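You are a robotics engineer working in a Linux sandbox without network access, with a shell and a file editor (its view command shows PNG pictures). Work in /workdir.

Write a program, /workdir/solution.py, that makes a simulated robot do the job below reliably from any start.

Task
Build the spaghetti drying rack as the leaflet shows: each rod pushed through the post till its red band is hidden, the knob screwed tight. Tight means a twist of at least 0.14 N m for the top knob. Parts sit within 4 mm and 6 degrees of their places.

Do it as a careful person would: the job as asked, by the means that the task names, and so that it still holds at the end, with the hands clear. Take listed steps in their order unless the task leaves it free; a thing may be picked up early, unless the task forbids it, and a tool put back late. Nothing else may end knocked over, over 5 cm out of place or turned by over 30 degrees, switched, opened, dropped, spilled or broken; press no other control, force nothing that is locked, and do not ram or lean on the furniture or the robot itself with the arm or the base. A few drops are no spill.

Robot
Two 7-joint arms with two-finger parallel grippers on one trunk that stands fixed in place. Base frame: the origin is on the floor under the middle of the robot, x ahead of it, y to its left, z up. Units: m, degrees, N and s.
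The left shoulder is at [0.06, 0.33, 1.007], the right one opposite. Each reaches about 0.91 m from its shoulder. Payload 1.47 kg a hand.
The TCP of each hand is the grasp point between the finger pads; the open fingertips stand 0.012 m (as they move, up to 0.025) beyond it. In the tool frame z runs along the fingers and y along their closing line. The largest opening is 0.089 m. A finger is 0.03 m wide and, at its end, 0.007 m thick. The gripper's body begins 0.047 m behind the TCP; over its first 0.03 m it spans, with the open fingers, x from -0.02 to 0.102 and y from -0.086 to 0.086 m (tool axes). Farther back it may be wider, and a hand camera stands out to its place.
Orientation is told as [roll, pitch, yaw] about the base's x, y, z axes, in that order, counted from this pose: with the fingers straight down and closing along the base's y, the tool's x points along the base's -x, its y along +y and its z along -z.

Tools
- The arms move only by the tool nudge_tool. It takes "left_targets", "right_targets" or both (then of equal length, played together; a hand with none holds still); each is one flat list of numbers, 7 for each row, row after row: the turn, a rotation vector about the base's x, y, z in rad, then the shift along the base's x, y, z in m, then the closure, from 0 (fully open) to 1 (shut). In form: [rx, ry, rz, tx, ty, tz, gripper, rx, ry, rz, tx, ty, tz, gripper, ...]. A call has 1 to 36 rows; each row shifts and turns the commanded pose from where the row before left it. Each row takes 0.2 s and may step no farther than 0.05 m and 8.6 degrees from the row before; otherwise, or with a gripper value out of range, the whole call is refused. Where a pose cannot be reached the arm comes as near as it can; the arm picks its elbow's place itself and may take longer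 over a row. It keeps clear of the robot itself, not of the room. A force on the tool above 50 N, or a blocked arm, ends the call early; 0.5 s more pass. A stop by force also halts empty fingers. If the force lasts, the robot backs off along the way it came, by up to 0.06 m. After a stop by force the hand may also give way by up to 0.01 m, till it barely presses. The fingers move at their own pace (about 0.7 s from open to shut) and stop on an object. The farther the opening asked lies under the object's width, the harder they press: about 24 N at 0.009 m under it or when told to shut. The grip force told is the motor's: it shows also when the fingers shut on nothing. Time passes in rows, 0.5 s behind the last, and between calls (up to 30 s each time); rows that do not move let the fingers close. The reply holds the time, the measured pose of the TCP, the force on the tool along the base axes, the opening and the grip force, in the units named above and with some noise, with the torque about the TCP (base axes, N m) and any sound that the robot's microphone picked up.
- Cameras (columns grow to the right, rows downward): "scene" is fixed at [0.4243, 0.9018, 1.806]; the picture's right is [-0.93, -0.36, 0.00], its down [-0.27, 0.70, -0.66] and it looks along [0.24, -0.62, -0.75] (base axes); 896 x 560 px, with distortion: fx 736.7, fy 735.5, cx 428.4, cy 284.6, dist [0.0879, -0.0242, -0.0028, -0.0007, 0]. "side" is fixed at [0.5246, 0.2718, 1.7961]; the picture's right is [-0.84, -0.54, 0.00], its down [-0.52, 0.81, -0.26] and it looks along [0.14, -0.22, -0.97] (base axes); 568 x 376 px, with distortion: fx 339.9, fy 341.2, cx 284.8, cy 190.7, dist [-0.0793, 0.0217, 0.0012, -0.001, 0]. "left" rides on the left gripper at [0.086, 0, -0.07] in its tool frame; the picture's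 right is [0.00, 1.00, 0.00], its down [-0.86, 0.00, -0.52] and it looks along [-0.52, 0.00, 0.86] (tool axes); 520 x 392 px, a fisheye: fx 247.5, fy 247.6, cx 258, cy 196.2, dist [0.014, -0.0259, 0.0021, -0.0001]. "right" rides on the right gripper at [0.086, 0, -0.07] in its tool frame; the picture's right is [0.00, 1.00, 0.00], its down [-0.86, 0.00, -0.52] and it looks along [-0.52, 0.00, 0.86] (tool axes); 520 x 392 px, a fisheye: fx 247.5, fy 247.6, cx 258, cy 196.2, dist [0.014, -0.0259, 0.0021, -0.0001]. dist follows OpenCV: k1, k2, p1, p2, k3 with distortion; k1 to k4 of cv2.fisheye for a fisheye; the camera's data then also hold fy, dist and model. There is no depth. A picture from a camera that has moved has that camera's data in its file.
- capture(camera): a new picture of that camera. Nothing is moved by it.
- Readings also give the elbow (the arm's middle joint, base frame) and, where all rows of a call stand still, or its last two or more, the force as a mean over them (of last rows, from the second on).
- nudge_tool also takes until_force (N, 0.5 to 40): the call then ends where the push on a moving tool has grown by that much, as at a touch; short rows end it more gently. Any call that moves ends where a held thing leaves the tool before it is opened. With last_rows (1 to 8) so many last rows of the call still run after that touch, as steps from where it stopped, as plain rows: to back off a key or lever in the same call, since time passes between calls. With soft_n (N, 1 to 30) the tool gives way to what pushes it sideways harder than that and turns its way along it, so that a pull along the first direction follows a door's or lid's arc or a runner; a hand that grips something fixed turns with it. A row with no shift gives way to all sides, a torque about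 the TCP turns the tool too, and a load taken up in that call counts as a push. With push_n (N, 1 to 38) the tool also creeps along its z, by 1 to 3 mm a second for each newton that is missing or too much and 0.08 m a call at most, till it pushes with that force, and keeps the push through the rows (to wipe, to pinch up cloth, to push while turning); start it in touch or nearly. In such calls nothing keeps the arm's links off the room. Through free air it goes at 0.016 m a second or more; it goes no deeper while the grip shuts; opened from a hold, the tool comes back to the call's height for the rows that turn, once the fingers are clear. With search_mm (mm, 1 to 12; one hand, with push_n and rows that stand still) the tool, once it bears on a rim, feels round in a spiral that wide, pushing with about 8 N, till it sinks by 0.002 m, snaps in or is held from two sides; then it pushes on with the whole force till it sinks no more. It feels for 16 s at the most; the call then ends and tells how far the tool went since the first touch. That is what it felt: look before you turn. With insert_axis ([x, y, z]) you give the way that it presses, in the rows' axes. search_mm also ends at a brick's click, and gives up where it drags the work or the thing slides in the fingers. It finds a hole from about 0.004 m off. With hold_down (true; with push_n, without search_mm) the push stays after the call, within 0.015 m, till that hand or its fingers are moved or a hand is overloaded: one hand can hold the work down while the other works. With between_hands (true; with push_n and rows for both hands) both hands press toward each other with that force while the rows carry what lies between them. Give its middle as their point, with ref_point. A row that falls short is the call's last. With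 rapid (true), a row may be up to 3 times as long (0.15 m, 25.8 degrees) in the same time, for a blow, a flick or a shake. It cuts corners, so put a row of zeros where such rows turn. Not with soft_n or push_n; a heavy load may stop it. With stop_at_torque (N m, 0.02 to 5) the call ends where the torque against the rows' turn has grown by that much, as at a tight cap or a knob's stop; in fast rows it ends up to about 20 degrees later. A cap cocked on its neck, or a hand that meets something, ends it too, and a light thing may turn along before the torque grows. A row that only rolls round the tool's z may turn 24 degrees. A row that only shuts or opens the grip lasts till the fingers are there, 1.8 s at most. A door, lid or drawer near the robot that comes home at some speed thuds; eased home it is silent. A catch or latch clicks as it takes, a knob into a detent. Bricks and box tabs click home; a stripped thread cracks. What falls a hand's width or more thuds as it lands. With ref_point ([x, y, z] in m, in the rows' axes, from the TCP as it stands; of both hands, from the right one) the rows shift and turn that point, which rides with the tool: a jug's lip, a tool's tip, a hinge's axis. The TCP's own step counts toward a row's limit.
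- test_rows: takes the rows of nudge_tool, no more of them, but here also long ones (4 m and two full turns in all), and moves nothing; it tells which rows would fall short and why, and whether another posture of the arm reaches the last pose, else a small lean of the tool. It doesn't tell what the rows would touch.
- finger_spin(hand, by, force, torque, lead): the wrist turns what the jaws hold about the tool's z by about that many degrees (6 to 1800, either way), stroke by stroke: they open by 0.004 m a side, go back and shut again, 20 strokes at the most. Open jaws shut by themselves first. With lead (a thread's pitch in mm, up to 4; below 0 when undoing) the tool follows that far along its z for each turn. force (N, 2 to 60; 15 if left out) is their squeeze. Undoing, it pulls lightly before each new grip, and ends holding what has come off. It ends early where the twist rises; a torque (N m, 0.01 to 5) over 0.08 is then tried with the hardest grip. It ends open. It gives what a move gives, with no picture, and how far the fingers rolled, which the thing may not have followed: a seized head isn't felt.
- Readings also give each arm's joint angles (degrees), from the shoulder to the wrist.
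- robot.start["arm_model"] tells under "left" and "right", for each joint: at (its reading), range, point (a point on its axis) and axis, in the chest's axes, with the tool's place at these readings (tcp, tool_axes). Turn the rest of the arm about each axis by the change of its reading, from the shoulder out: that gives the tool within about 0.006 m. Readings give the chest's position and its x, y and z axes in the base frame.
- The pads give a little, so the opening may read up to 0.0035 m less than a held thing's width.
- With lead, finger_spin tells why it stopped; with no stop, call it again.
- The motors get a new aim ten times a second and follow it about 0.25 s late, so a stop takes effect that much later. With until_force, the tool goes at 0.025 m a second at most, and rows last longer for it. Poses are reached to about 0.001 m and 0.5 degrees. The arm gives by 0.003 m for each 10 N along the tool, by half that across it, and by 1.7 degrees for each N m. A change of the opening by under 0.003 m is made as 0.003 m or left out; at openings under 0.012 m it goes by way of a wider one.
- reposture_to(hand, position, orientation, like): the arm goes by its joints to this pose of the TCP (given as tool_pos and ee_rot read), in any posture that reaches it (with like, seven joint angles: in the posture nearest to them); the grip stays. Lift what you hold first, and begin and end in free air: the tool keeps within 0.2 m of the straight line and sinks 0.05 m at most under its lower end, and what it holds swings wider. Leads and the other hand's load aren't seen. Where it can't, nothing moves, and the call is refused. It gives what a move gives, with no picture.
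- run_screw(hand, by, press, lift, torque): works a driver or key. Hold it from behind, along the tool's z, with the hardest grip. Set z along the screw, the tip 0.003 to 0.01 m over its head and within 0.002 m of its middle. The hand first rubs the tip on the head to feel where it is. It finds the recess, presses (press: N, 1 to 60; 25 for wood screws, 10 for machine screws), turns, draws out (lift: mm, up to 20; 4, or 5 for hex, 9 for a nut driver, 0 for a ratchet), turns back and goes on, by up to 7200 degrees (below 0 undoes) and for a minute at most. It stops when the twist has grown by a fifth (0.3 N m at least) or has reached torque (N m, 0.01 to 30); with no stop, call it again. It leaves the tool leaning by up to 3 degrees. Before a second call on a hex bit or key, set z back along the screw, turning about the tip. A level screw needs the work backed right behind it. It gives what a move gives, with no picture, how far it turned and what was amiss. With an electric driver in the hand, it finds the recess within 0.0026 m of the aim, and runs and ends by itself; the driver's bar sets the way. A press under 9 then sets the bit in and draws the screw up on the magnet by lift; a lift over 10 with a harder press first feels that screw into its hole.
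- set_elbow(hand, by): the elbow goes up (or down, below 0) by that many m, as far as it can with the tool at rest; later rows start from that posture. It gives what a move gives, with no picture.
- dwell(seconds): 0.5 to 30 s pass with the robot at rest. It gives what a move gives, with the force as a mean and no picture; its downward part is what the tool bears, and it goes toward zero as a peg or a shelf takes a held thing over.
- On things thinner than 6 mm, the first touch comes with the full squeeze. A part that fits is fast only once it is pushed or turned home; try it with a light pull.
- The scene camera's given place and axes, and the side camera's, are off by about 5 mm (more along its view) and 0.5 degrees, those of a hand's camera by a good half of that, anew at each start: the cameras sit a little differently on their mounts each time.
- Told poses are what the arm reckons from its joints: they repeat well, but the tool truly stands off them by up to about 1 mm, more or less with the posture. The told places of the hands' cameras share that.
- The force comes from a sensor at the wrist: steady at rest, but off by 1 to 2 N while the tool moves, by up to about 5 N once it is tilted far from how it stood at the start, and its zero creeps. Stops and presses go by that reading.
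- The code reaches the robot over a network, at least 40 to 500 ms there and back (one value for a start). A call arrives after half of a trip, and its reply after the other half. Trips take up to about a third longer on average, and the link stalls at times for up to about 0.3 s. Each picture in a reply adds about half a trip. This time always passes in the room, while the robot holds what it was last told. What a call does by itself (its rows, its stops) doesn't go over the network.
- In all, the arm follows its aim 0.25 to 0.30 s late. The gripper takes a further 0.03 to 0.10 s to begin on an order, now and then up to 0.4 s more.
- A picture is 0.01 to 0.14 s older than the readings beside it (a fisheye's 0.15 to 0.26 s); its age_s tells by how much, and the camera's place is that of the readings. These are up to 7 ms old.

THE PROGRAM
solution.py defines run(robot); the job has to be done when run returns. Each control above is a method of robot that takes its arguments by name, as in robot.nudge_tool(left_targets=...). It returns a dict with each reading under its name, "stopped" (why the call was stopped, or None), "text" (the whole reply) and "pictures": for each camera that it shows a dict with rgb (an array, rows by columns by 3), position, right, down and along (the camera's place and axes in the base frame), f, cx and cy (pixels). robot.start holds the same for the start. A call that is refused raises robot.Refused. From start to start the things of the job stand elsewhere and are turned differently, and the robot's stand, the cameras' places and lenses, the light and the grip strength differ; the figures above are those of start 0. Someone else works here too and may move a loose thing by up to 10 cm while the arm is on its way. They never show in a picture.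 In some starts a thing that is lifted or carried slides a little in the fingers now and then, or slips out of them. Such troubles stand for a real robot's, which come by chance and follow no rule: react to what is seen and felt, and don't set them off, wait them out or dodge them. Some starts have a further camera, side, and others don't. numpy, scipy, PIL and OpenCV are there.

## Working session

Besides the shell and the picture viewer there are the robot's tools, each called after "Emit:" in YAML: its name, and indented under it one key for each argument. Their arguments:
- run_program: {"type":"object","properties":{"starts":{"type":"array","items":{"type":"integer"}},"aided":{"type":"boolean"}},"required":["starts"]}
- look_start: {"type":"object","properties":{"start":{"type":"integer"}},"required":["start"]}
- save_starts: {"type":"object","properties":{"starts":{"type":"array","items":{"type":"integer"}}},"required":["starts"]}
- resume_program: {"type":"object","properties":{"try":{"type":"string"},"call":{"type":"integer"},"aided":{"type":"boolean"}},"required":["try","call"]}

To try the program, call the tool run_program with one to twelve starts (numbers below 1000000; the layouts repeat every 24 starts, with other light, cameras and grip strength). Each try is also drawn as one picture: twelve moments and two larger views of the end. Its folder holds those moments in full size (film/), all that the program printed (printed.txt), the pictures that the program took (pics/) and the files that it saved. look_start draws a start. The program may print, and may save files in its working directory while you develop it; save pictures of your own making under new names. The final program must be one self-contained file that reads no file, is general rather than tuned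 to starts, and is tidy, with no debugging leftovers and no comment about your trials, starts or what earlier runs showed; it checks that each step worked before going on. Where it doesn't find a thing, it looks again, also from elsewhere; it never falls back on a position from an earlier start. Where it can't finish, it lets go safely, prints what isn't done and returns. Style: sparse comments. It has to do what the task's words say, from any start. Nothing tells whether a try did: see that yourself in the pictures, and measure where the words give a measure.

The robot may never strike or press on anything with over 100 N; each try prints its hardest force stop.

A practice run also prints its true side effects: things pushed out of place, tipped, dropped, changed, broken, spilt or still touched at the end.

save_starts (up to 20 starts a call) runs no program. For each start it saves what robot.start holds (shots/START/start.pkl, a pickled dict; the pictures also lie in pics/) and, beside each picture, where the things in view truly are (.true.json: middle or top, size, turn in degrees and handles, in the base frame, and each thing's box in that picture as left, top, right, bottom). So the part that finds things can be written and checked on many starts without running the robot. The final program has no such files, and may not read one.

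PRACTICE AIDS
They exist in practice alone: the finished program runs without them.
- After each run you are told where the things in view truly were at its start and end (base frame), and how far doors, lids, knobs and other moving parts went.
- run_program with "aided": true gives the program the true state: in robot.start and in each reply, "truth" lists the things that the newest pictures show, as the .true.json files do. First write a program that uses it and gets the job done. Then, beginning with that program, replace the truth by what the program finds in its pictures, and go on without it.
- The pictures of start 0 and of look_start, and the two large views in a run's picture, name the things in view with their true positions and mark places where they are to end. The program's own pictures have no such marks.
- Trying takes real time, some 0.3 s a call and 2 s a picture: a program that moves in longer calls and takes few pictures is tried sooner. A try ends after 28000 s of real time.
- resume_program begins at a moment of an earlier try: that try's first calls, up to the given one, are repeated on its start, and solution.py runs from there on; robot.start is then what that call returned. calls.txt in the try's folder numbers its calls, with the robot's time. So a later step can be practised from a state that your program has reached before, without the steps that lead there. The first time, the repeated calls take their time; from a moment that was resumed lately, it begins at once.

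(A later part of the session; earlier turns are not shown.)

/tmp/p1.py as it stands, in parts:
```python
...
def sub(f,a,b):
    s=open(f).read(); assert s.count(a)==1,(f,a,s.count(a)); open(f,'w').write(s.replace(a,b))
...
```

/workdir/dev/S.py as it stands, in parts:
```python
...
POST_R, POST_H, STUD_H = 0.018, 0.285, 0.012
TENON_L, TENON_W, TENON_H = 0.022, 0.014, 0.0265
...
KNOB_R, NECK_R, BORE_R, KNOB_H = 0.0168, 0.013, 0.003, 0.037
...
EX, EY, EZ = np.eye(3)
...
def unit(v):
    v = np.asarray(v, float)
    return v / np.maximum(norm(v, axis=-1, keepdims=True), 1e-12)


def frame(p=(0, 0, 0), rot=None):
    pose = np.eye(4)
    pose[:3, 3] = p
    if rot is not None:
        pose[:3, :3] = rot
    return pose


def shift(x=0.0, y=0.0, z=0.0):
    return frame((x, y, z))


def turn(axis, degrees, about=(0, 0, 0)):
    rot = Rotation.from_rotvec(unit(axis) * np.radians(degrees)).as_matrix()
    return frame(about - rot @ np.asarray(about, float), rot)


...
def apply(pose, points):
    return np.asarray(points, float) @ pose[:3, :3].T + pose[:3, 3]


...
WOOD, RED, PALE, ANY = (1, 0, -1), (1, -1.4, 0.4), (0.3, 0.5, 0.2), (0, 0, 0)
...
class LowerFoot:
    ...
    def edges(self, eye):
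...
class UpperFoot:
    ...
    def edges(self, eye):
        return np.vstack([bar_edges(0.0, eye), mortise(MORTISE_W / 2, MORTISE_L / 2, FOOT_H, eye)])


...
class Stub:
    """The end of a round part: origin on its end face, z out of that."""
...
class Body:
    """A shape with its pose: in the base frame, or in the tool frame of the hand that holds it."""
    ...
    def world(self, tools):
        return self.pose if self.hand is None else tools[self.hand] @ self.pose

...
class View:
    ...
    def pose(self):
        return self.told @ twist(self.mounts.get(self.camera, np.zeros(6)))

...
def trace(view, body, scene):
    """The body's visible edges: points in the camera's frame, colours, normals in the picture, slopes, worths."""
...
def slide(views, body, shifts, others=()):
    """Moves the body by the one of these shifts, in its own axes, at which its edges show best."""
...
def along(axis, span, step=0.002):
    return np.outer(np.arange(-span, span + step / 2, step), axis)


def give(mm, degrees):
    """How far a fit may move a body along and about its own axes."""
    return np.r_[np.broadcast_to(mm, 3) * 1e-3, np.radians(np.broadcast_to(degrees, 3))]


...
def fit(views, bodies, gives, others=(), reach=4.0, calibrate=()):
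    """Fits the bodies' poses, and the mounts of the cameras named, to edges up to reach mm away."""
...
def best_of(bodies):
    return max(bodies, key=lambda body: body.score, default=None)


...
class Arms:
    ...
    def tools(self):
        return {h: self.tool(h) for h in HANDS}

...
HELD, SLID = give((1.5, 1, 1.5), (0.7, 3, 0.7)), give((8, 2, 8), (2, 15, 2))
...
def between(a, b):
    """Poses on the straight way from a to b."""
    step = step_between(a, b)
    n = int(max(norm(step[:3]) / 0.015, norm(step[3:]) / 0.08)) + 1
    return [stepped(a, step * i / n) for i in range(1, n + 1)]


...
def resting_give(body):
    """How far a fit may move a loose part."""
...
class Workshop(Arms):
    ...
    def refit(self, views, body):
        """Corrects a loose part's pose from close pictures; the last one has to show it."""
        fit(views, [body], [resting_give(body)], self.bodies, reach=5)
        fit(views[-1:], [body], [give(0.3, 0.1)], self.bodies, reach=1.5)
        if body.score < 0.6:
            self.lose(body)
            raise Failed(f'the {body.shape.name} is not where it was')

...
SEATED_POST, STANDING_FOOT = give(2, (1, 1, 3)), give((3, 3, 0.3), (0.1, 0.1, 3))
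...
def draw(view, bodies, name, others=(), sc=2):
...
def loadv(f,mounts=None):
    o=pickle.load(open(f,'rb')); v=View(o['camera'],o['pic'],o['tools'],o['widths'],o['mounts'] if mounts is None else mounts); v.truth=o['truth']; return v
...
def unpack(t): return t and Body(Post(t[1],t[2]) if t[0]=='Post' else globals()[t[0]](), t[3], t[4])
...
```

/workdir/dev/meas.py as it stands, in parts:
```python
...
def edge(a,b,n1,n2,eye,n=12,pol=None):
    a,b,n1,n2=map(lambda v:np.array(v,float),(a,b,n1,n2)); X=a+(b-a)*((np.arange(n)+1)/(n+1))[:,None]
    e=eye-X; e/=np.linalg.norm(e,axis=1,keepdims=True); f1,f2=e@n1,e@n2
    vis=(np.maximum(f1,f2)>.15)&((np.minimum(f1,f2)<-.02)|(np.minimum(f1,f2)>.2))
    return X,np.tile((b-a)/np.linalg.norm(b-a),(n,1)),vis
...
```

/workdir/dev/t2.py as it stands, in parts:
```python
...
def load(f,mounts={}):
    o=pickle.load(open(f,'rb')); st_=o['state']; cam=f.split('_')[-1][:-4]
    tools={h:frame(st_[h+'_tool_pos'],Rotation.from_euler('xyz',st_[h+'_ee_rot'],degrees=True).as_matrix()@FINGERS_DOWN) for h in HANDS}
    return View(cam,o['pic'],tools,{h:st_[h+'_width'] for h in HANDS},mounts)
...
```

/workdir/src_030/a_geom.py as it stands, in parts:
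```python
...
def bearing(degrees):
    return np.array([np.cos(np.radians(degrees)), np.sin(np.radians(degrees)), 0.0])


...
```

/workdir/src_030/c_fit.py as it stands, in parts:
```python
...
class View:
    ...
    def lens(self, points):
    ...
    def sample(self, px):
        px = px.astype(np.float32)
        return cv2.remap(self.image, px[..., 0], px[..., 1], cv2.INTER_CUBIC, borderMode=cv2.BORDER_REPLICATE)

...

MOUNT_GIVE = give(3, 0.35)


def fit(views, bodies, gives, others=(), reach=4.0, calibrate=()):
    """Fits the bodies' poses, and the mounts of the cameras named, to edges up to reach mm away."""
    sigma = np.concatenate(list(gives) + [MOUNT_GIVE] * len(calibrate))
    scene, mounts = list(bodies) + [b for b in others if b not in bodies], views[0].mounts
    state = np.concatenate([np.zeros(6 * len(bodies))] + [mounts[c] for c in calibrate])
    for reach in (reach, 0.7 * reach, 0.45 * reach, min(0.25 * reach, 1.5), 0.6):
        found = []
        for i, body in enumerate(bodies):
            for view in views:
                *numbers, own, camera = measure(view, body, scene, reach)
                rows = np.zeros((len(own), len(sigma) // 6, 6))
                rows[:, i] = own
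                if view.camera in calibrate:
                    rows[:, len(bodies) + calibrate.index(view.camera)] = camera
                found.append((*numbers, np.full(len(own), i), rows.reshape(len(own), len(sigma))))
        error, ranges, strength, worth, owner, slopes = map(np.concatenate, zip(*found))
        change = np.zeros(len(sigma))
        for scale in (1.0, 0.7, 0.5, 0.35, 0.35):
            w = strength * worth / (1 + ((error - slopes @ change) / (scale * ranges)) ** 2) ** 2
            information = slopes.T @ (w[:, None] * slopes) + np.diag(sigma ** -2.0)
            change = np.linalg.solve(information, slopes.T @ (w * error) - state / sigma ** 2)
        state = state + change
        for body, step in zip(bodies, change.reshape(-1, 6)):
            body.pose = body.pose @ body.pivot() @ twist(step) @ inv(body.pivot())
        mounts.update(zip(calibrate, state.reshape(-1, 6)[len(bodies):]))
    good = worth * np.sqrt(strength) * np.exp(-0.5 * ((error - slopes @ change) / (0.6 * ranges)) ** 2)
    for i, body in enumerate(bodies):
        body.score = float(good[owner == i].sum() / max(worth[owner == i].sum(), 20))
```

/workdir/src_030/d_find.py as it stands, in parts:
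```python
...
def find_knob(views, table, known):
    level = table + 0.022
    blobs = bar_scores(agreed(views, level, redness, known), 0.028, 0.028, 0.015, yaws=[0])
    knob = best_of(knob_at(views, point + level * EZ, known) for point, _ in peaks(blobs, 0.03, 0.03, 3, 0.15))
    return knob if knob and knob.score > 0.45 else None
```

View /workdir/dev/v/a.png

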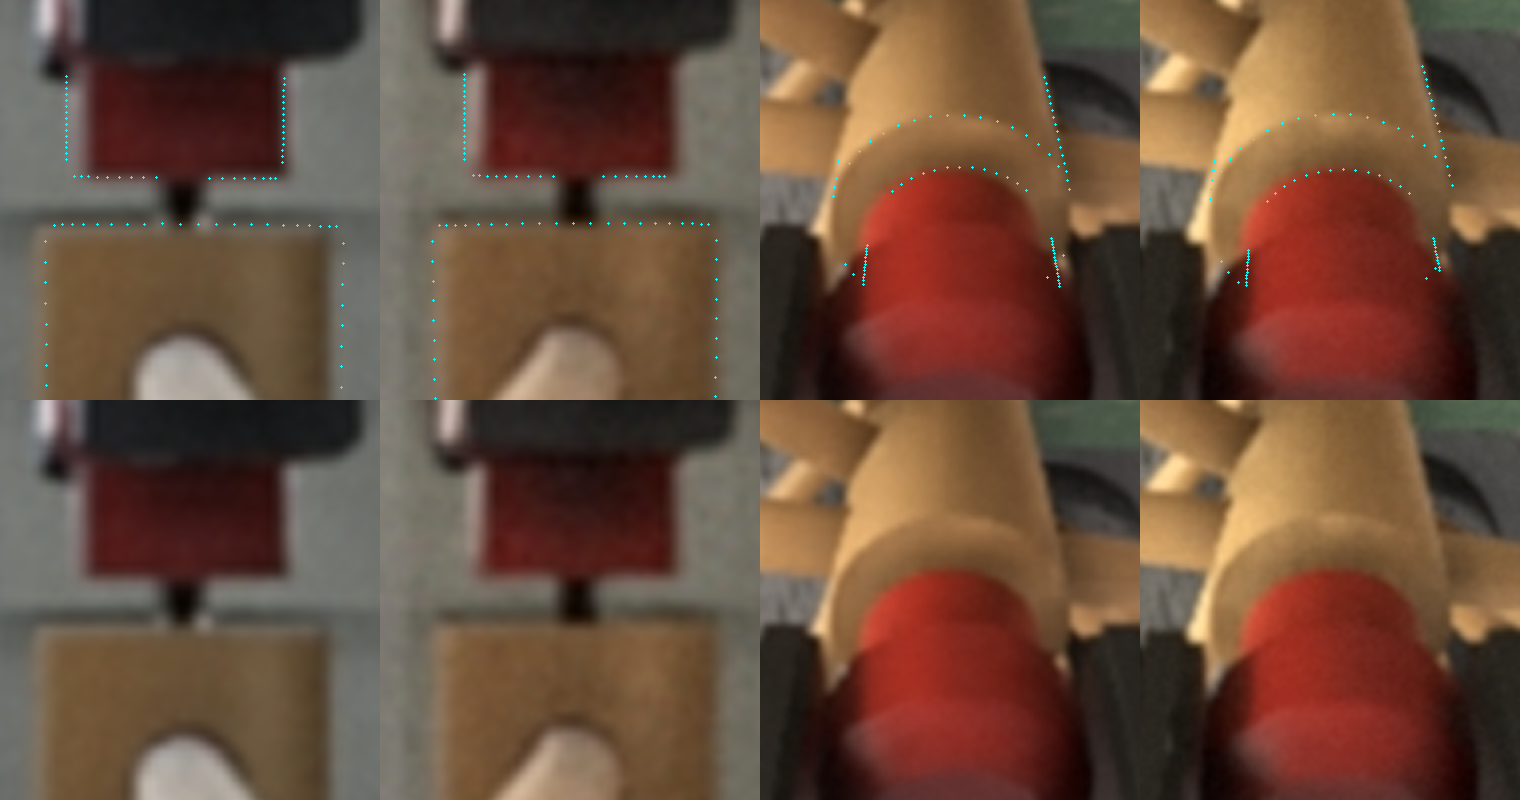

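```bash
cd /workdir/dev && cat > z4.py <<'EOF'
from S import *
import S,sys
D=pickle.load(open('v/stud.pkl','rb'))
def stubA(view,shape,pose,known,reach=1.5):
    across=unit(np.cross(EZ,pose[:3,3]-view.pose[:3,3]))
    ends=[Body(shape,frame(s*1e-3*across)@pose) for s in (-2,-1,0,1,2)]
    for end in ends: fit([view],[end],[give(2,0.3)],known,reach=reach)
    return best_of(ends)
def stubB(view,shape,pose,known,reach=1.0):
    end=Body(shape,pose)
    fit([view],[end],[give(2,0.3)],known,reach=3)
    across=unit(np.cross(EZ,apply(inv(end.pose),view.pose[:3,3])))
    slide([view],end,along(across,0.004,0.00025),known)
    fit([view],[end],[give(1,0.3)],known,reach=reach)
    return end
def stubC(view,shape,pose,known,reach=1.5):
    across=unit(np.cross(EZ,pose[:3,3]-view.pose[:3,3]))
    ends=[Body(shape,frame(s*1e-3*across)@pose) for s in (-2,-1,0,1,2)]
    for end in ends: fit([view],[end],[give(2,0.3)],known,reach=reach)
    def merit(e):
        m=slide([view],e,np.zeros((1,3)),known); n=len(trace(view,e,[e]+known)[0])
        return e.score+0.5*m/max(n,1)
    return max(ends,key=merit)
def so(view,post,knob,known,f,g):
    top=f(view,Stub(POST_R,0.04,WOOD),post.pose@shift(z=POST_H),known)
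    neck=g(view,Stub(NECK_R,0.013,RED),knob.world(view.tools)@turn(EX,180),known)
    return apply(top.pose,STUD_H*EZ)-neck.at,top.score,neck.score
V=[(stubA,stubA),(stubB,stubB),(stubB,stubA),(stubC,stubC),(stubC,stubA)]
R=[]
for run,n,seated,b,p,k in D:
    if not seated: continue
    base,post,knob=map(unpack,(b,p,k)); vs=[loadv(f'{run}/v{i:03d}.pkl') for i in (n-1,n)]
    row=[]; txt=''
    for v in vs:
        a=unit(np.cross(EZ,apply(post.pose,POST_H*EZ)-v.pose[:3,3]))
        for var in V:
            o,s1,s2=so(v,post,knob,[base,post,knob],*var); row.append(o@a*1e3); txt+=f'{o@a*1e3:5.1f}'
        txt+=' |'
    R.append(row); print(run[-3:],txt)
print(np.sqrt((np.array(R)**2).mean(0)), np.array(R).mean(0), np.array(R).std(0),sep='\n')
EOF
time python3 z4.py
```

```text
120   0.1  0.1  0.1  0.1  0.1 | -0.3 -0.3 -0.4 -0.3 -0.3 |
121   0.5  0.2  0.5  0.5  0.5 | -0.3 -0.3 -0.3 -0.3 -0.3 |
122   0.3  4.5  4.5  0.3  0.3 | -0.3 -0.2 -0.3 -0.3 -0.3 |
123   0.4  0.1  0.4  0.4  0.4 | -0.0 -0.1 -0.1 -0.0 -0.0 |
124  -0.0  0.0 -0.0  0.0 -0.0 | -0.2 -0.2 -0.2 -0.2 -0.2 |
125   0.5  0.5  0.5  0.5  0.5 | -0.4 -0.4 -0.4 -0.4 -0.4 |
126   0.4  0.4  0.4  0.4  0.4 | -0.2  0.0 -0.3  0.1 -0.2 |
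127  -1.0  0.4 -0.9  0.4 -1.0 | -0.4 -0.4 -0.4 -0.4 -0.4 |
128   0.7 -0.0  0.7  0.6  0.7 | -0.4 -0.2 -0.2 -0.4 -0.4 |
129   0.5  0.4  0.5  0.5  0.5 | -0.2 -0.2 -0.3 -0.2 -0.2 |
130   0.3  0.3  0.3  0.3  0.3 | -0.5 -0.5 -0.5 -0.5 -0.5 |
131  -0.1 -0.1 -0.1 -0.2 -0.2 | -0.2 -0.2 -0.2 -0.2 -0.2 |
132   0.2  4.5  4.4  0.2  0.2 | -0.1 -0.1 -0.2 -0.2 -0.2 |
133   0.4  0.2  0.3  0.4  0.4 | -0.5 -0.5 -0.5 -0.5 -0.5 |
134  -0.0  0.3  0.0  0.6 -0.0 | -0.2 -0.1 -0.2 -0.2 -0.2 |
135  -0.9  0.6 -0.9 -1.0 -1.0 |  0.2 -0.5  1.7  0.1  0.2 |
136   0.3  0.2  0.3  0.3  0.3 | -0.4 -0.4 -0.4 -0.4 -0.4 |
137  -0.1  0.0 -0.0 -0.1 -0.1 | -0.3 -0.3 -0.3 -0.3 -0.3 |
138   0.2  0.2  0.2  0.2  0.2 | -2.5 -0.9 -1.0 -1.0 -1.0 |
139   0.4  0.3  0.4  0.4  0.4 | -0.9 -0.9 -1.0 -0.9 -0.9 |
140   0.6  0.5  0.6  0.6  0.6 | -0.1 -0.1 -0.1 -0.1 -0.1 |
141   0.1  0.2  0.2  0.1  0.1 |  0.1  0.4  0.1  0.1  0.1 |
142   0.0  0.0  0.0  0.0  0.0 |  0.2  0.1  0.2  0.2  0.2 |
143   0.4  0.1  0.3  0.3  0.4 | -0.1 -0.1 -0.1 -0.1 -0.1 |
[0.4318 1.3312 1.3612 0.4043 0.4378 0.611  0.394  0.5358 0.394  0.398 ]
[ 0.1627  0.5725  0.5217  0.234   0.1595 -0.3417 -0.2688 -0.2435 -0.2717 -0.2829]
[0.4    1.2017 1.2573 0.3296 0.4077 0.5066 0.288  0.4772 0.2854 0.2799]
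real	0m11.747s
user	0m11.880s
sys	0m0.052s
```

```bash
cd /workdir && cat > /tmp/e1.py <<'EOF'
exec(open('/tmp/p1.py').read())
between('src/c_fit.py','def slide(views','def along(','''def contrasts(view, body, shifts, others):
    """For each shift of the body, in its own axes, how clearly the colour falls off at each of its edges."""
    points, colour, normal, *_ = trace(view, body, [body] + [b for b in others if b is not body])
    if not len(points):
        return np.zeros((len(shifts), 1))
    px = view.lens(points + (shifts @ (inv(view.pose) @ body.world(view.tools))[:3, :3].T)[:, None])
    return np.tanh(((view.sample(px - 1.5 * normal) - view.sample(px + 1.5 * normal)) * colour).sum(2) / 40)


def slide(views, body, shifts, others=()):
    """Moves the body by the one of these shifts at which its edges show best."""
    merit = sum(contrasts(view, body, shifts, others).sum(1) for view in views)
    body.pose = body.pose @ frame(shifts[merit.argmax()])
    return merit.max()


''')
between('src/d_find.py','def stud_offset(','def find_knob(','''def stub_at(view, shape, pose, known):
    """Fits the end of a round part from several starts, since a gleam beside a flank looks like its edge."""
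    across = unit(np.cross(EZ, pose[:3, 3] - view.pose[:3, 3]))
    ends = [Body(shape, frame(offset) @ pose) for offset in along(across, 0.002, 0.001)]
    for end in ends:
        fit([view], [end], [give(2, 0.3)], known, reach=1.5)
    return max(ends, key=lambda end: end.score + contrasts(view, end, np.zeros((1, 3)), known).mean() / 2)


def stud_offset(view, post, knob, known):
    """The way from the knob's mouth to the stud's tip; only its part across the sight is sure."""
    top = stub_at(view, Stub(POST_R, 0.04, WOOD), post.pose @ shift(z=POST_H), known)
    neck = stub_at(view, Stub(NECK_R, 0.013, RED), knob.world(view.tools) @ turn(EX, 180), known)
    return apply(top.pose, STUD_H * EZ) - neck.at


''')
EOF
python3 /tmp/e1.py && sh dev/mk.sh dev/empty.py && cd dev && cat > z5.py <<'EOF'
from S import *
import S,sys
D=pickle.load(open('v/stud.pkl','rb'))
for run,n,seated,b,p,k in D:
    base,post,knob=map(unpack,(b,p,k)); vs=[loadv(f'{run}/v{i:03d}.pkl') for i in (n-1,n)]
    o=[S._so(v,post,knob,[base,post,knob]) for v in vs]
    T={t['name']:np.array(t['centre']) for t in vs[1].truth if 'centre' in t}
    tz=(T['rack post'][2]-T['top knob'][2]) if 'top knob' in T and 'rack post' in T else 0
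    print(run[-3:],n,int(seated),np.round([o[0][1]*1e3,o[1][0]*1e3,o[1][2]*1e3,o[1][2]*1e3-tz*1e3],1),end=' |' if not seated else '\n')
EOF
python3 z5.py | cut -c1-190; cd ..; n=$(grep -n "STEP the post" runs/030_start136/log.txt | head -1 | cut -d: -f1); sh dev/short.sh 030_start136 $n $((n+34)) 170
```

```text
120 174 0 [ -0.4   0.2  -6.2 179.8] |120 176 0 [ -0.3   0.1  -6.6 179.4] |120 178 0 [ -0.2   0.5  -5.4 180.6] |120 182 1 [ -0.1   0.4   5.5 179.5]
121 152 0 [  0.1  -0.6  -4.7 182.3] |121 154 0 [ -0.5  -0.1  -7.  180. ] |121 156 0 [ -0.2  -0.1  -4.9 182.1] |121 158 1 [ -0.5   0.5   8.1 183.1]
122 143 0 [ -0.1  -0.8  -6.2 179.8] |122 145 0 [ -0.4   0.1  -6.3 180.7] |122 147 0 [ -0.1  -0.2  -7.  180. ] |122 149 1 [ -0.3   0.4   5.6 179.6]
123 156 0 [ -0.1  -0.3  -5.2 179.8] |123 158 0 [  0.2   0.6  -4.6 180.4] |123 160 0 [  0.   -0.6  -5.2 179.8] |123 164 1 [ -0.4  -0.1   5.4 180.4]
124 145 0 [ -1.2  -0.1  -6.1 181.9] |124 147 0 [ -0.4  -0.2  -5.3 182.7] |124 149 0 [  0.2   0.1  -6.  182. ] |124 153 1 [ -0.1   0.2   8.  183. ]
125 143 0 [ -0.7   0.6  -5.6 180.4] |125 145 0 [ -0.7  -2.5  -5.  181. ] |125 147 0 [  1.3   0.   -5.4 180.6] |125 175 1 [ -0.5   0.3   5.9 179.9]
126 148 0 [ -0.3  -0.7  -4.9 181.1] |126 150 0 [  0.3   0.6  -4.9 181.1] |126 152 0 [ -0.1  -0.5  -4.8 181.2] |126 156 1 [ -0.4  -0.1   7.  182. ]
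127 153 0 [  0.7   0.9  -5.5 181.5] |127 155 0 [  0.1   0.1  -6.7 180.3] |127 157 1 [ -0.3   0.4   5.7 179.7]
128 148 0 [ -1.   -0.1  -6.  180. ] |128 150 0 [ -0.4   0.4  -7.5 179.5] |128 152 0 [ -0.3  -0.8  -0.7 180.3] |128 170 1 [ -0.6   0.4   4.6 179.6]
129 134 0 [ -0.6  -3.7  -5.8 182.2] |129 136 0 [  0.3  -2.5  -5.2 181.8] |129 138 0 [  0.1  -2.   -5.2 181.8] |129 152 1 [ -0.4   0.4   7.4 181.4]
130 134 0 [  0.1   0.4  -6.  182. ] |130 136 0 [  0.3  -0.3  -5.9 181.1] |130 138 1 [ -0.3   0.5   6.7 180.7]
131 136 0 [  0.2   0.2  -5.7 180.3] |131 138 1 [  0.2   0.2   5.7 179.7]
132 153 0 [  0.1  -0.9  -4.9 180.1] |132 155 0 [ -0.7  -2.4  -5.4 180.6] |132 157 0 [  0.3  -2.4  -5.3 180.7] |132 357 1 [ -0.2   0.3   7.1 181.1]
133 157 0 [ -0.    0.8  -3.2 181.8] |133 159 0 [ -0.1  -0.1  -5.2 179.8] |133 161 1 [ -0.4   0.6   5.6 180.6]
134 142 0 [ -0.2  -0.4  -4.2 180.8] |134 144 1 [ -0.6   0.2   6.2 181.2]
135 144 0 [  1.4  -0.4  -5.1 180.9] |135 146 0 [  0.5  -1.   -5.3 180.7] |135 148 0 [  1.   -2.   -5.4 180.6] |135 172 1 [  1.   -0.2   5.4 179.4]
136 210 0 [  0.2  -0.1  -6.4 179.6] |136 212 1 [ -0.3   0.4   5.  180. ]
137 176 0 [  0.6  -0.   -4.5 180.5] |137 178 0 [  0.1   0.1  -4.9 181.1] |137 180 1 [  0.    0.3   5.8 179.8]
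138 157 0 [ -1.    2.1  -5.6 180.4] |138 159 0 [ -0.2   0.2  -4.7 181.3] |138 161 0 [  0.1  -1.5  -5.5 180.5] |138 193 1 [ -0.2   1.    6.1 180.1]
139 242 0 [  0.9   0.6  -8.2 179.8] |139 244 0 [ -0.3  -0.1  -8.  180. ] |139 246 0 [  0.1   0.4  -8.1 179.9] |139 258 1 [ -0.4   0.9   5.6 179.6]
140 216 0 [ -0.4  -0.3  -5.3 179.7] |140 218 0 [ -0.   -0.2  -5.5 179.5] |140 220 1 [ -0.6   0.1   5.6 179.6]
141 146 0 [ -0.2  -0.2  -4.9 180.1] |141 148 0 [  0.1   0.1  -5.  180. ] |141 150 1 [ -0.1   0.    6.1 180.1]
142 134 0 [  0.7  -0.8  -5.6 179.4] |142 136 0 [  0.3   0.2  -4.9 180.1] |142 138 1 [ -0.   -0.2   5.4 179.4]
143 143 0 [  0.6  -0.   -5.8 180.2] |143 145 0 [ -0.5  -2.5  -5.5 179.5] |143 147 0 [  0.2  -0.   -5.9 179.1] |143 149 1 [ -0.3   0.    4.9 179.9]
STEP the post 200.4 call 84
 v29 refit post 0.91 [-0.5 0.3 -2.] [0.1 0 -0.1] err [-2,1,-1]
 v30 refit post 0.89 [0 0.2 0] [-0.1 0 0.3] err [-2,1,-1]
 feel left 30 went 29.7 False F[0 0.1 0.2]
 v31 hold post 0.82 moved [-0.5 -0.7 0.5] [0.3 0.1 -0.1] err [-3,1,-2] w0.0356
 v33 rack 0.86 [-0.5 -1.8 -0.4] [0 0 0] err [-2,3,-2]; 
 v35 hold post 0.60 moved [-0.7 -0.5 0.4] [0.1 -0.3 0] err [2,-1,-3] w0.0356
 v35 rack 0.91 [-0.3 -0.1 -0.3] [-0.1 0 0] err [-2,4,-3]; 
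 feel left 34 went 3.0 True F[0.7 -0.9 -0.2]
 v37 hold post 0.62 moved [0.2 -0.2 0.1] [0.3 -0.7 -0.1] err [3,-1,-3] w0.0356
 v37 rack 0.93 [0 0 -0.2] [-0.1 0 0] err [-2,4,-3]; 
 feel left 34 went 2.3 True F[0.7 -1. 0]
 v39 hold post 0.60 moved [-0.3 0.1 -0.3] [0.3 -0.8 0.1] err [2,0,-3] w0.0356
 v39 rack 0.94 [0 0 -0.1] [0 0 0] err [-2,4,-3]; 
 feel left 34 went 2.0 True F[0.5 -1. 0]
 v41 hold post 0.63 moved [0.2 0.1 0.3] [0.3 -0.1 0] err [3,-1,-3] w0.0356
 v41 rack 0.94 [0 0 0] [0 0 0] err [-2,4,-3]; 
 feel left 34 went 2.3 True F[0.5 -0.7 -0.1]
 v43 hold post 0.62 moved [-0.1 0.1 0] [0.4 -0.4 0] err [2,0,-3] w0.0356
 v43 rack 0.94 [0 0 0] [0 0 0] err [-2,4,-3]; 
 feel left 34 went 2.0 True F[0.6 -0.9 -0.1]
 v45 hold post 0.60 moved [0 -0.1 0] [0.3 -0.6 0] err [2,-1,-3] w0.0356
 v45 rack 0.95 [0 0 0] [0 0 0] err [-2,4,-3]; 
 feel left 34 went 2.3 True F[0.4 -0.9 0.2]
 v47 hold post 0.62 moved [-0.1 -0.1 0] [0.3 -0.6 0] err [3,-1,-3] w0.0356
 v47 rack 0.95 [0 0 0] [0 0 0] err [-2,3,-3]; 
 feel left 34 went 2.0 True F[0.7 -0.8 0.2]
 v49 hold post 0.60 moved [-0.3 -0.3 0] [0.1 -0.5 0.1] err [3,-1,-3] w0.0356
 v49 rack 0.95 [0 0 0] [0 0 0] err [-2,3,-3]; 
 feel left 34 went 1.9 True F[0.4 -1.1 -0.1]
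 v51 hold post 0.59 moved [0.3 0.3 -0.1] [0.4 -0.9 0] err [2,-1,-3] w0.0356
 v51 rack 0.95 [0 0 0] [0 0 0] err [-2,3,-3]; 
 feel left 34 went 2.5 True F[0.6 -0.6 -0.1]
 v53 hold post 0.60 moved [0.1 -0.3 0.1] [0.3 -0.7 0] err [3,-1,-3] w0.0356
 v53 rack 0.94 [0 0 0] [0 0 0] err [-2,3,-3]; 
```

```bash
cd /workdir && cat > /tmp/e2.py <<'EOF'
exec(open('/tmp/p1.py').read())
sub('src/c_fit.py','''MOUNT_GIVE = give(3, 0.35)


def fit(views, bodies, gives, others=(), reach=4.0, calibrate=()):''','''MOUNT_GIVE, ARM_GIVE = give(3, 0.35), give(2.5, 0.08)


def fit(views, bodies, gives, others=(), reach=4.0, calibrate=(), mount_give=MOUNT_GIVE):''')
sub('src/c_fit.py','[MOUNT_GIVE] * len(calibrate)','[mount_give] * len(calibrate)')
open('src/c_fit.py','a').write('''

def reconcile(views, bodies, gives):
    """Shifts the hands' views until they agree on the bodies, since each arm stands a little off its told pose."""
    drifts = {view.camera: np.zeros(6) for view in views}
    for view in views:
        view.told, view.mounts = view.pose, drifts
    copies = [Body(body.shape, body.pose, body.hand) for body in bodies]
    fit(views, copies, gives, reach=5, calibrate=tuple(drifts), mount_give=ARM_GIVE)
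    return views
''')
EOF
python3 /tmp/e2.py && sh dev/mk.sh dev/empty.py && cd dev && cat > z6.py <<'EOF'
from S import *
import S,glob,re,sys
def case(run):
    L=open(run+'/log.txt').read().split('\n'); st=None; holds=[]
    for i,l in enumerate(L):
        m=re.match(r'STEP the post ([\d.]+)',l)
        if m: st=f"{run}/s{float(m[1]):.0f}.pkl"; holds=[]; refit=[]
        m=re.match(r'\s+v(\d+) refit post',l)
        if m and st: refit.append(int(m[1]))
        m=re.match(r'\s+v(\d+) hold post',l)
        if m and st: holds.append(int(m[1]))
        if st and l.startswith('  feel left 3') and len(holds)>=2: return st,refit[-2:],holds[0],holds[1],l
class Fake: pass
def hold(body,views,others):
    f=Fake(); f.bodies=others+[body]; f.width=lambda h:0.03; S._ch(f,body,views)
R=[]
for run in sorted(glob.glob('../runs/029_*')+glob.glob('../runs/030_*')):
    st,rf,h0,h1,l=case(run); St=pickle.load(open(st,'rb')); base0=unpack(St['rack'][0]); post0=[unpack(t) for t in St['loose'] if t[0]=='Post'][0]
    ld=lambda n: loadv(f'{run}/v{n:03d}.pkl')
    for _ in range(2): fit([ld(n) for n in rf],[post0],[resting_give(post0)],[],5)
    v=ld(h0); post0.pose=inv(shift(z=-0.04)@v.tools[LEFT])@post0.pose; post0.hand=LEFT; hold(post0,[v],[base0])
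    txt=''; row=[]
    for mode in (None,give(2.5,0.08),give(2.5,0.35),give(1.5,0.5)):
        base,post=Body(base0.shape,base0.pose),Body(post0.shape,post0.pose,LEFT)
        def pair(n):
            vs=[ld(n-1),ld(n)]
            if mode is not None:
                S.ARM_GIVE=mode; reconcile(vs,[base,post],[STANDING_FOOT,HELD])
            return vs
        vs=pair(h1-2); fit(vs,[base],[STANDING_FOOT],[post],5)
        vs=pair(h1); hold(post,vs,[base]); fit(vs,[base],[STANDING_FOOT],[post],2)
        T={t['name']:np.array(t['centre']) for t in vs[1].truth if 'centre' in t}
        e=(apply(post.world(vs[1].tools),(0,0,post.shape.middle))-T['rack post'])-(base.middle-T['lower foot'])
        tip=apply(post.world(vs[1].tools),(0,0,-TENON_H))-base.at
        txt+=f' {base.score:.2f} {post.score:.2f} e{e[0]*1e3:5.1f}{e[1]*1e3:5.1f} tip{tip[0]*1e3:5.1f}{tip[1]*1e3:5.1f}|'; row+=list(e[:2]*1e3)
    R.append(row); print(run[-3:],l.split()[4],txt,flush=True)
print(np.sqrt((np.array(R)**2).mean(0)))
EOF
time python3 z6.py
```

```text
120 28.2  0.96 0.76 e  1.0 -0.7 tip -1.0  1.5| 0.96 0.78 e  0.2 -0.4 tip -1.2  1.2| 0.96 0.78 e  0.2 -0.4 tip -1.2  1.2| 0.96 0.78 e  0.3 -0.3 tip -1.2  1.3|
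121 7.9  0.92 0.76 e  0.0 -1.5 tip  1.2 -0.0| 0.93 0.79 e  0.6 -0.5 tip  2.0  0.7| 0.93 0.79 e  0.9 -0.5 tip  2.2  0.8| 0.93 0.79 e  0.9 -0.7 tip  2.2  0.9|
122 27.3  0.96 0.76 e -0.3 -0.1 tip -1.4  1.1| 0.96 0.76 e -1.0 -0.6 tip -1.9  0.4| 0.96 0.76 e -1.0 -0.7 tip -2.0  0.2| 0.96 0.77 e -0.9 -0.6 tip -2.0  0.3|
123 26.9  0.93 0.70 e  1.9 -0.9 tip  0.2  2.3| 0.94 0.80 e -0.6 -1.6 tip -1.1  0.4| 0.95 0.81 e -0.3 -1.6 tip -1.0  0.4| 0.95 0.81 e  0.2 -1.4 tip -1.0  0.6|
124 27.8  0.95 0.68 e -2.2 -0.2 tip  0.6 -0.6| 0.95 0.73 e -0.5 -0.5 tip  0.9  0.2| 0.95 0.73 e -0.4 -0.7 tip  0.9  0.1| 0.95 0.73 e -0.6 -0.9 tip  0.9 -0.1|
125 26.9  0.94 0.76 e  1.4 -0.7 tip  0.1  0.3| 0.95 0.84 e -0.2 -1.4 tip -0.7 -1.1| 0.95 0.84 e -0.4 -1.2 tip -0.9 -1.0| 0.95 0.84 e -0.2 -1.0 tip -1.0 -1.0|
126 29.3  0.93 0.68 e  0.1  1.0 tip  0.6 -1.6| 0.93 0.78 e  0.6 -1.4 tip -0.7 -2.7| 0.93 0.77 e  0.5 -1.2 tip -0.6 -2.9| 0.93 0.77 e  0.8 -0.8 tip -0.3 -2.6|
127 28.3  0.91 0.66 e  0.0  2.2 tip  2.1 -1.5| 0.93 0.78 e -0.2 -0.3 tip  0.9 -2.8| 0.93 0.78 e  0.1 -0.5 tip  1.0 -3.0| 0.93 0.79 e  0.3 -0.3 tip  1.1 -2.9|
128 28.8  0.95 0.61 e  2.6 -0.7 tip -1.5  2.0| 0.96 0.67 e  0.8 -0.4 tip -2.4  1.4| 0.96 0.67 e  0.9 -0.5 tip -2.4  1.3| 0.96 0.68 e  1.2 -0.2 tip -2.3  1.7|
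129 27.3  0.95 0.75 e  1.1 -0.2 tip -2.1  1.0| 0.96 0.80 e  0.2 -0.8 tip -2.8  0.2| 0.96 0.79 e  0.2 -0.7 tip -2.9  0.2| 0.96 0.80 e  0.3 -0.6 tip -2.9  0.2|
130 29.0  0.92 0.77 e -1.5 -0.9 tip  2.4 -1.0| 0.93 0.79 e -0.9 -1.4 tip  2.1 -0.9| 0.94 0.79 e -0.9 -1.5 tip  2.1 -1.0| 0.93 0.79 e -0.8 -1.3 tip  2.3 -0.9|
131 28.6  0.96 0.75 e -0.8 -1.5 tip -0.1  0.4| 0.96 0.77 e -0.0 -0.8 tip  0.6  1.2| 0.96 0.77 e  0.1 -0.8 tip  0.6  1.2| 0.96 0.77 e -0.0 -0.9 tip  0.6  1.1|
132 28.2  0.95 0.73 e  2.0 -0.5 tip -1.1  2.2| 0.95 0.79 e  1.2  0.1 tip -0.7  1.8| 0.95 0.80 e  1.1  0.2 tip -0.9  1.9| 0.95 0.80 e  1.2  0.1 tip -1.1  1.9|
133 4.7  0.96 0.75 e -0.5 -1.9 tip -0.7  1.0| 0.96 0.75 e -0.8 -1.8 tip -0.8  0.8| 0.96 0.75 e -0.8 -2.0 tip -0.7  0.6| 0.96 0.77 e -0.8 -2.0 tip -0.6  0.6|
134 7.4  0.93 0.60 e  2.7 -1.5 tip -2.2  2.6| 0.94 0.69 e -0.0 -1.7 tip -2.6  0.8| 0.94 0.69 e  0.1 -1.6 tip -2.7  1.0| 0.94 0.69 e  0.8 -1.1 tip -2.5  1.5|
135 27.2  0.94 0.69 e  1.4 -1.3 tip -3.2  2.8| 0.93 0.77 e -0.1 -1.6 tip -3.8  1.5| 0.93 0.78 e -0.4 -1.6 tip -4.2  1.3| 0.93 0.78 e -0.2 -1.4 tip -4.3  1.4|
136 3.0  0.91 0.60 e  3.5 -4.1 tip  0.9  0.5| 0.94 0.74 e  0.2 -1.8 tip -2.7  3.1| 0.95 0.75 e -0.1 -1.7 tip -3.2  3.3| 0.95 0.75 e -0.0 -2.0 tip -3.4  3.4|
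137 28.1  0.95 0.81 e  0.6 -0.9 tip  0.3  0.7| 0.95 0.83 e -0.5 -1.8 tip -0.6 -0.3| 0.95 0.83 e -0.5 -1.8 tip -0.6 -0.4| 0.95 0.83 e -0.2 -1.6 tip -0.5 -0.3|
138 27.5  0.97 0.81 e -0.2 -0.2 tip -1.0  0.5| 0.96 0.83 e -1.0 -1.1 tip -1.7 -0.4| 0.96 0.83 e -0.9 -1.1 tip -1.7 -0.6| 0.96 0.82 e -0.7 -0.9 tip -1.7 -0.5|
139 27.8  0.94 0.76 e  1.0 -0.6 tip -0.3  1.2| 0.94 0.79 e -0.2 -1.0 tip -1.0  0.2| 0.94 0.79 e -0.2 -0.9 tip -1.0  0.1| 0.94 0.79 e  0.0 -0.7 tip -0.9  0.4|
140 4.1  0.94 0.79 e -0.6 -0.4 tip -0.9 -0.5| 0.94 0.80 e -0.5 -0.7 tip -1.0 -0.6| 0.94 0.80 e -0.4 -0.8 tip -0.9 -0.7| 0.94 0.80 e -0.4 -0.9 tip -0.9 -0.8|
141 27.3  0.93 0.73 e -0.1 -0.4 tip -0.4 -1.0| 0.93 0.74 e -0.7 -0.9 tip -0.8 -1.6| 0.93 0.74 e -0.6 -0.9 tip -0.8 -1.6| 0.93 0.74 e -0.4 -0.8 tip -0.8 -1.5|
142 27.7  0.94 0.71 e  2.8 -0.3 tip -0.1  0.1| 0.94 0.78 e  0.6 -1.0 tip -1.7 -1.2| 0.95 0.78 e  0.3 -0.6 tip -2.0 -1.0| 0.95 0.78 e  0.7 -0.2 tip -1.9 -0.8|
143 28.2  0.96 0.73 e  0.9  0.4 tip -0.8 -0.6| 0.96 0.77 e  0.4 -0.6 tip -1.7 -1.3| 0.96 0.77 e  0.1 -0.6 tip -2.1 -1.4| 0.96 0.77 e  0.2 -0.4 tip -2.1 -1.3|
[1.5646 1.2943 0.6113 1.1317 0.5756 1.1268 0.6171 1.0284]
real	0m24.135s
user	0m23.845s
sys	0m0.100s
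```

```bash
cd /workdir/dev && cat > z7.py <<'EOF'
exec(open('z6.py').read().split('R=[]')[0])
ims=[]
for run in ['../runs/030_start137']:
    st,rf,h0,h1,l=case(run); St=pickle.load(open(st,'rb')); base=unpack(St['rack'][0]); post=[unpack(t) for t in St['loose'] if t[0]=='Post'][0]
    ld=lambda n: loadv(f'{run}/v{n:03d}.pkl')
    for _ in range(2): fit([ld(n) for n in rf],[post],[resting_give(post)],[],5)
    v=ld(h0); post.pose=inv(shift(z=-0.04)@v.tools[LEFT])@post.pose; post.hand=LEFT; hold(post,[v],[base])
    for n in (h1-2,h1):
        vs=reconcile([ld(n-1),ld(n)],[base,post],[STANDING_FOOT,HELD]); hold(post,vs,[base]); fit(vs,[base],[STANDING_FOOT],[post],2)
    print(vs[0].mounts)
    ims=[draw(v,[base,post],None,sc=2)[:, 130:930] for v in vs]
cv2.imwrite('v/a.png',np.hstack(ims))
EOF
python3 z7.py
```

```text
{'left': array([ 0.0009,  0.0003, -0.0002,  0.0001,  0.0001, -0.    ]), 'right': array([-0.    , -0.0003,  0.0004,  0.    , -0.0001,  0.0001])}
```

View /workdir/dev/v/a.png

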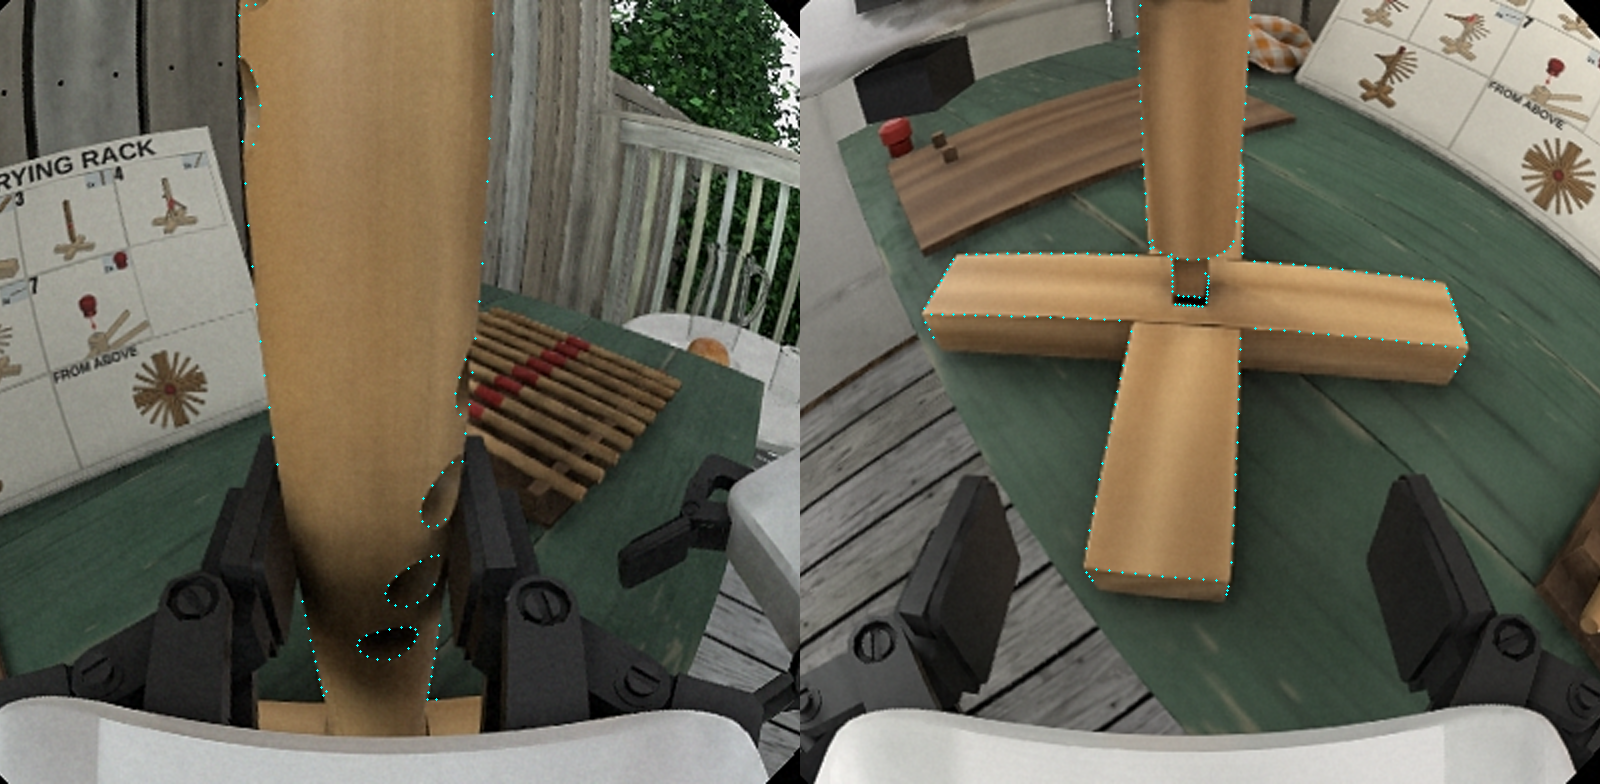

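```bash
cd /workdir/dev && python3 - <<'EOF'
s=open('z6.py').read()
s=s.replace("for mode in (None,give(2.5,0.08),give(2.5,0.35),give(1.5,0.5)):","for mode in (None,give((2.5,2.5,0.05),0.05),give((2.5,2.5,0.2),0.05),give((2.5,0.3,0.3),0.05)):")
s=s.replace("S.ARM_GIVE=mode; reconcile(vs,[base,post],[STANDING_FOOT,HELD])","rec(vs,[base,post],[STANDING_FOOT,HELD],mode)")
s=s.replace("R=[]","""def rec(views,bodies,gives,mode):
    drifts = {view.camera: np.zeros(6) for view in views}
    for view in views: view.told, view.mounts = view.pose, drifts
    fit(views,[Body(b.shape,b.pose,b.hand) for b in bodies],gives,reach=5,calibrate=(RIGHT,),mount_give=mode)
R=[]""")
s=s.replace("row+=list(e[:2]*1e3)","row+=[e@bearing(45)*1e3,e@bearing(-45)*1e3]")
s+="print(np.array(R).mean(0),np.array(R).std(0),sep='\\n')\n"
open('z8.py','w').write(s)
EOF
python3 z8.py
```

```text
120 28.2  0.96 0.76 e  1.0 -0.7 tip -1.0  1.5| 0.96 0.77 e  0.6 -0.0 tip -0.9  1.6| 0.96 0.78 e  0.6 -0.0 tip -0.9  1.6| 0.96 0.78 e  0.5 -0.2 tip -1.0  1.5|
121 7.9  0.92 0.76 e  0.0 -1.5 tip  1.2 -0.0| 0.93 0.79 e  0.9 -0.3 tip  2.2  1.0| 0.93 0.79 e  0.9 -0.3 tip  2.2  0.9| 0.93 0.76 e -0.1 -1.2 tip  1.3  0.0|
122 27.3  0.96 0.76 e -0.3 -0.1 tip -1.4  1.1| 0.96 0.76 e -0.8 -0.3 tip -1.7  0.7| 0.96 0.76 e -0.8 -0.4 tip -1.7  0.7| 0.96 0.76 e -0.4 -0.1 tip -1.4  1.0|
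123 26.9  0.93 0.70 e  1.9 -0.9 tip  0.2  2.3| 0.94 0.76 e  1.5  0.4 tip  0.9  2.4| 0.95 0.76 e  1.5  0.3 tip  0.9  2.4| 0.94 0.77 e  1.0 -0.1 tip  0.4  1.9|
124 27.8  0.95 0.68 e -2.2 -0.2 tip  0.6 -0.6| 0.95 0.73 e -0.9 -1.0 tip  0.6 -0.3| 0.95 0.73 e -0.9 -1.1 tip  0.6 -0.3| 0.95 0.73 e -1.0 -1.2 tip  0.5 -0.4|
125 26.9  0.94 0.76 e  1.4 -0.7 tip  0.1  0.3| 0.95 0.83 e  0.1 -0.8 tip -0.3 -0.7| 0.95 0.82 e  0.1 -0.9 tip -0.3 -0.7| 0.95 0.79 e  0.6 -0.1 tip  0.2  0.0|
126 29.3  0.93 0.68 e  0.1  1.0 tip  0.6 -1.6| 0.93 0.77 e  1.2 -0.4 tip  0.2 -1.9| 0.93 0.76 e  1.2 -0.4 tip  0.2 -2.0| 0.93 0.75 e  1.3 -0.2 tip  0.4 -1.8|
127 28.3  0.91 0.66 e  0.0  2.2 tip  2.1 -1.5| 0.92 0.77 e  0.5  0.6 tip  1.5 -2.0| 0.92 0.77 e  0.4  0.6 tip  1.5 -2.1| 0.92 0.74 e  1.2  1.3 tip  2.2 -1.2|
128 28.8  0.95 0.61 e  2.6 -0.7 tip -1.5  2.0| 0.95 0.63 e  2.4  1.4 tip -0.8  3.3| 0.95 0.63 e  2.3  1.4 tip -0.9  3.2| 0.95 0.67 e  1.5  0.4 tip -1.8  2.2|
129 27.3  0.95 0.75 e  1.1 -0.2 tip -2.1  1.0| 0.96 0.79 e  0.1 -0.9 tip -2.9  0.1| 0.96 0.79 e  0.1 -0.9 tip -2.9  0.1| 0.95 0.78 e  0.7  0.0 tip -2.2  0.8|
130 29.0  0.92 0.77 e -1.5 -0.9 tip  2.4 -1.0| 0.93 0.78 e -0.0 -0.5 tip  3.0 -0.0| 0.93 0.78 e -0.1 -0.5 tip  3.0 -0.1| 0.93 0.79 e -0.9 -1.3 tip  2.1 -0.8|
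131 28.6  0.96 0.75 e -0.8 -1.5 tip -0.1  0.4| 0.96 0.78 e -0.2 -0.9 tip  0.4  1.1| 0.96 0.78 e -0.2 -0.9 tip  0.4  1.0| 0.96 0.75 e -0.6 -1.5 tip -0.1  0.5|
132 28.2  0.95 0.73 e  2.0 -0.5 tip -1.1  2.2| 0.95 0.79 e  1.2  0.0 tip -0.7  1.7| 0.95 0.79 e  1.2 -0.0 tip -0.8  1.7| 0.95 0.78 e  1.2  0.0 tip -0.7  1.8|
133 4.7  0.96 0.75 e -0.5 -1.9 tip -0.7  1.0| 0.96 0.75 e -0.5 -1.4 tip -0.5  1.2| 0.96 0.75 e -0.5 -1.4 tip -0.5  1.2| 0.96 0.75 e -0.8 -1.7 tip -0.7  0.9|
134 7.4  0.93 0.60 e  2.7 -1.5 tip -2.2  2.6| 0.93 0.64 e  1.9  0.2 tip -0.8  2.8| 0.93 0.64 e  1.9  0.2 tip -0.9  2.8| 0.93 0.67 e  1.5 -0.4 tip -1.4  2.2|
135 27.2  0.94 0.69 e  1.4 -1.3 tip -3.2  2.8| 0.94 0.74 e  0.5 -0.8 tip -3.3  2.1| 0.94 0.75 e  0.4 -0.9 tip -3.3  2.0| 0.93 0.73 e  0.6 -0.7 tip -3.1  2.2|
136 3.0  0.91 0.60 e  3.5 -4.1 tip  0.9  0.5| 0.93 0.74 e -0.1 -2.5 tip -3.2  2.6| 0.94 0.74 e -0.1 -2.5 tip -3.2  2.7| 0.93 0.73 e  0.5 -1.8 tip -2.5  3.2|
137 28.1  0.95 0.81 e  0.6 -0.9 tip  0.3  0.7| 0.95 0.82 e  0.4 -1.0 tip  0.2  0.5| 0.95 0.82 e  0.4 -1.0 tip  0.2  0.5| 0.95 0.81 e  0.5 -0.9 tip  0.3  0.7|
138 27.5  0.97 0.81 e -0.2 -0.2 tip -1.0  0.5| 0.96 0.82 e -0.5 -0.4 tip -1.3  0.2| 0.96 0.82 e -0.5 -0.5 tip -1.3  0.2| 0.96 0.81 e -0.3 -0.2 tip -1.1  0.4|
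139 27.8  0.94 0.76 e  1.0 -0.6 tip -0.3  1.2| 0.94 0.79 e  0.1 -0.5 tip -0.6  0.7| 0.94 0.79 e  0.1 -0.5 tip -0.6  0.7| 0.94 0.78 e  0.4 -0.1 tip -0.3  1.1|
140 4.1  0.94 0.79 e -0.6 -0.4 tip -0.9 -0.5| 0.94 0.80 e -0.9 -1.1 tip -1.4 -1.0| 0.94 0.80 e -0.9 -1.1 tip -1.4 -1.0| 0.94 0.80 e -0.6 -0.6 tip -1.0 -0.6|
141 27.3  0.93 0.73 e -0.1 -0.4 tip -0.4 -1.0| 0.93 0.73 e -0.5 -0.7 tip -0.6 -1.4| 0.93 0.73 e -0.6 -0.7 tip -0.6 -1.5| 0.93 0.72 e -0.3 -0.4 tip -0.4 -1.1|
142 27.7  0.94 0.71 e  2.8 -0.3 tip -0.1  0.1| 0.95 0.75 e  2.1  0.6 tip -0.1  0.4| 0.95 0.75 e  2.1  0.6 tip -0.2  0.3| 0.95 0.75 e  1.9  0.4 tip -0.3  0.2|
143 28.2  0.96 0.73 e  0.9  0.4 tip -0.8 -0.6| 0.96 0.74 e  0.9 -0.0 tip -1.1 -0.8| 0.96 0.74 e  0.9 -0.1 tip -1.1 -0.8| 0.96 0.75 e  1.1  0.2 tip -0.9 -0.5|
[1.0326 1.7484 1.1161 0.7567 1.0971 0.7548 0.9974 0.7424]
[ 0.0313  0.9676 -0.0161  0.6028 -0.0373  0.6031 -0.0176  0.5866]
[1.0321 1.4562 1.116  0.4573 1.0965 0.4539 0.9972 0.455 ]
```

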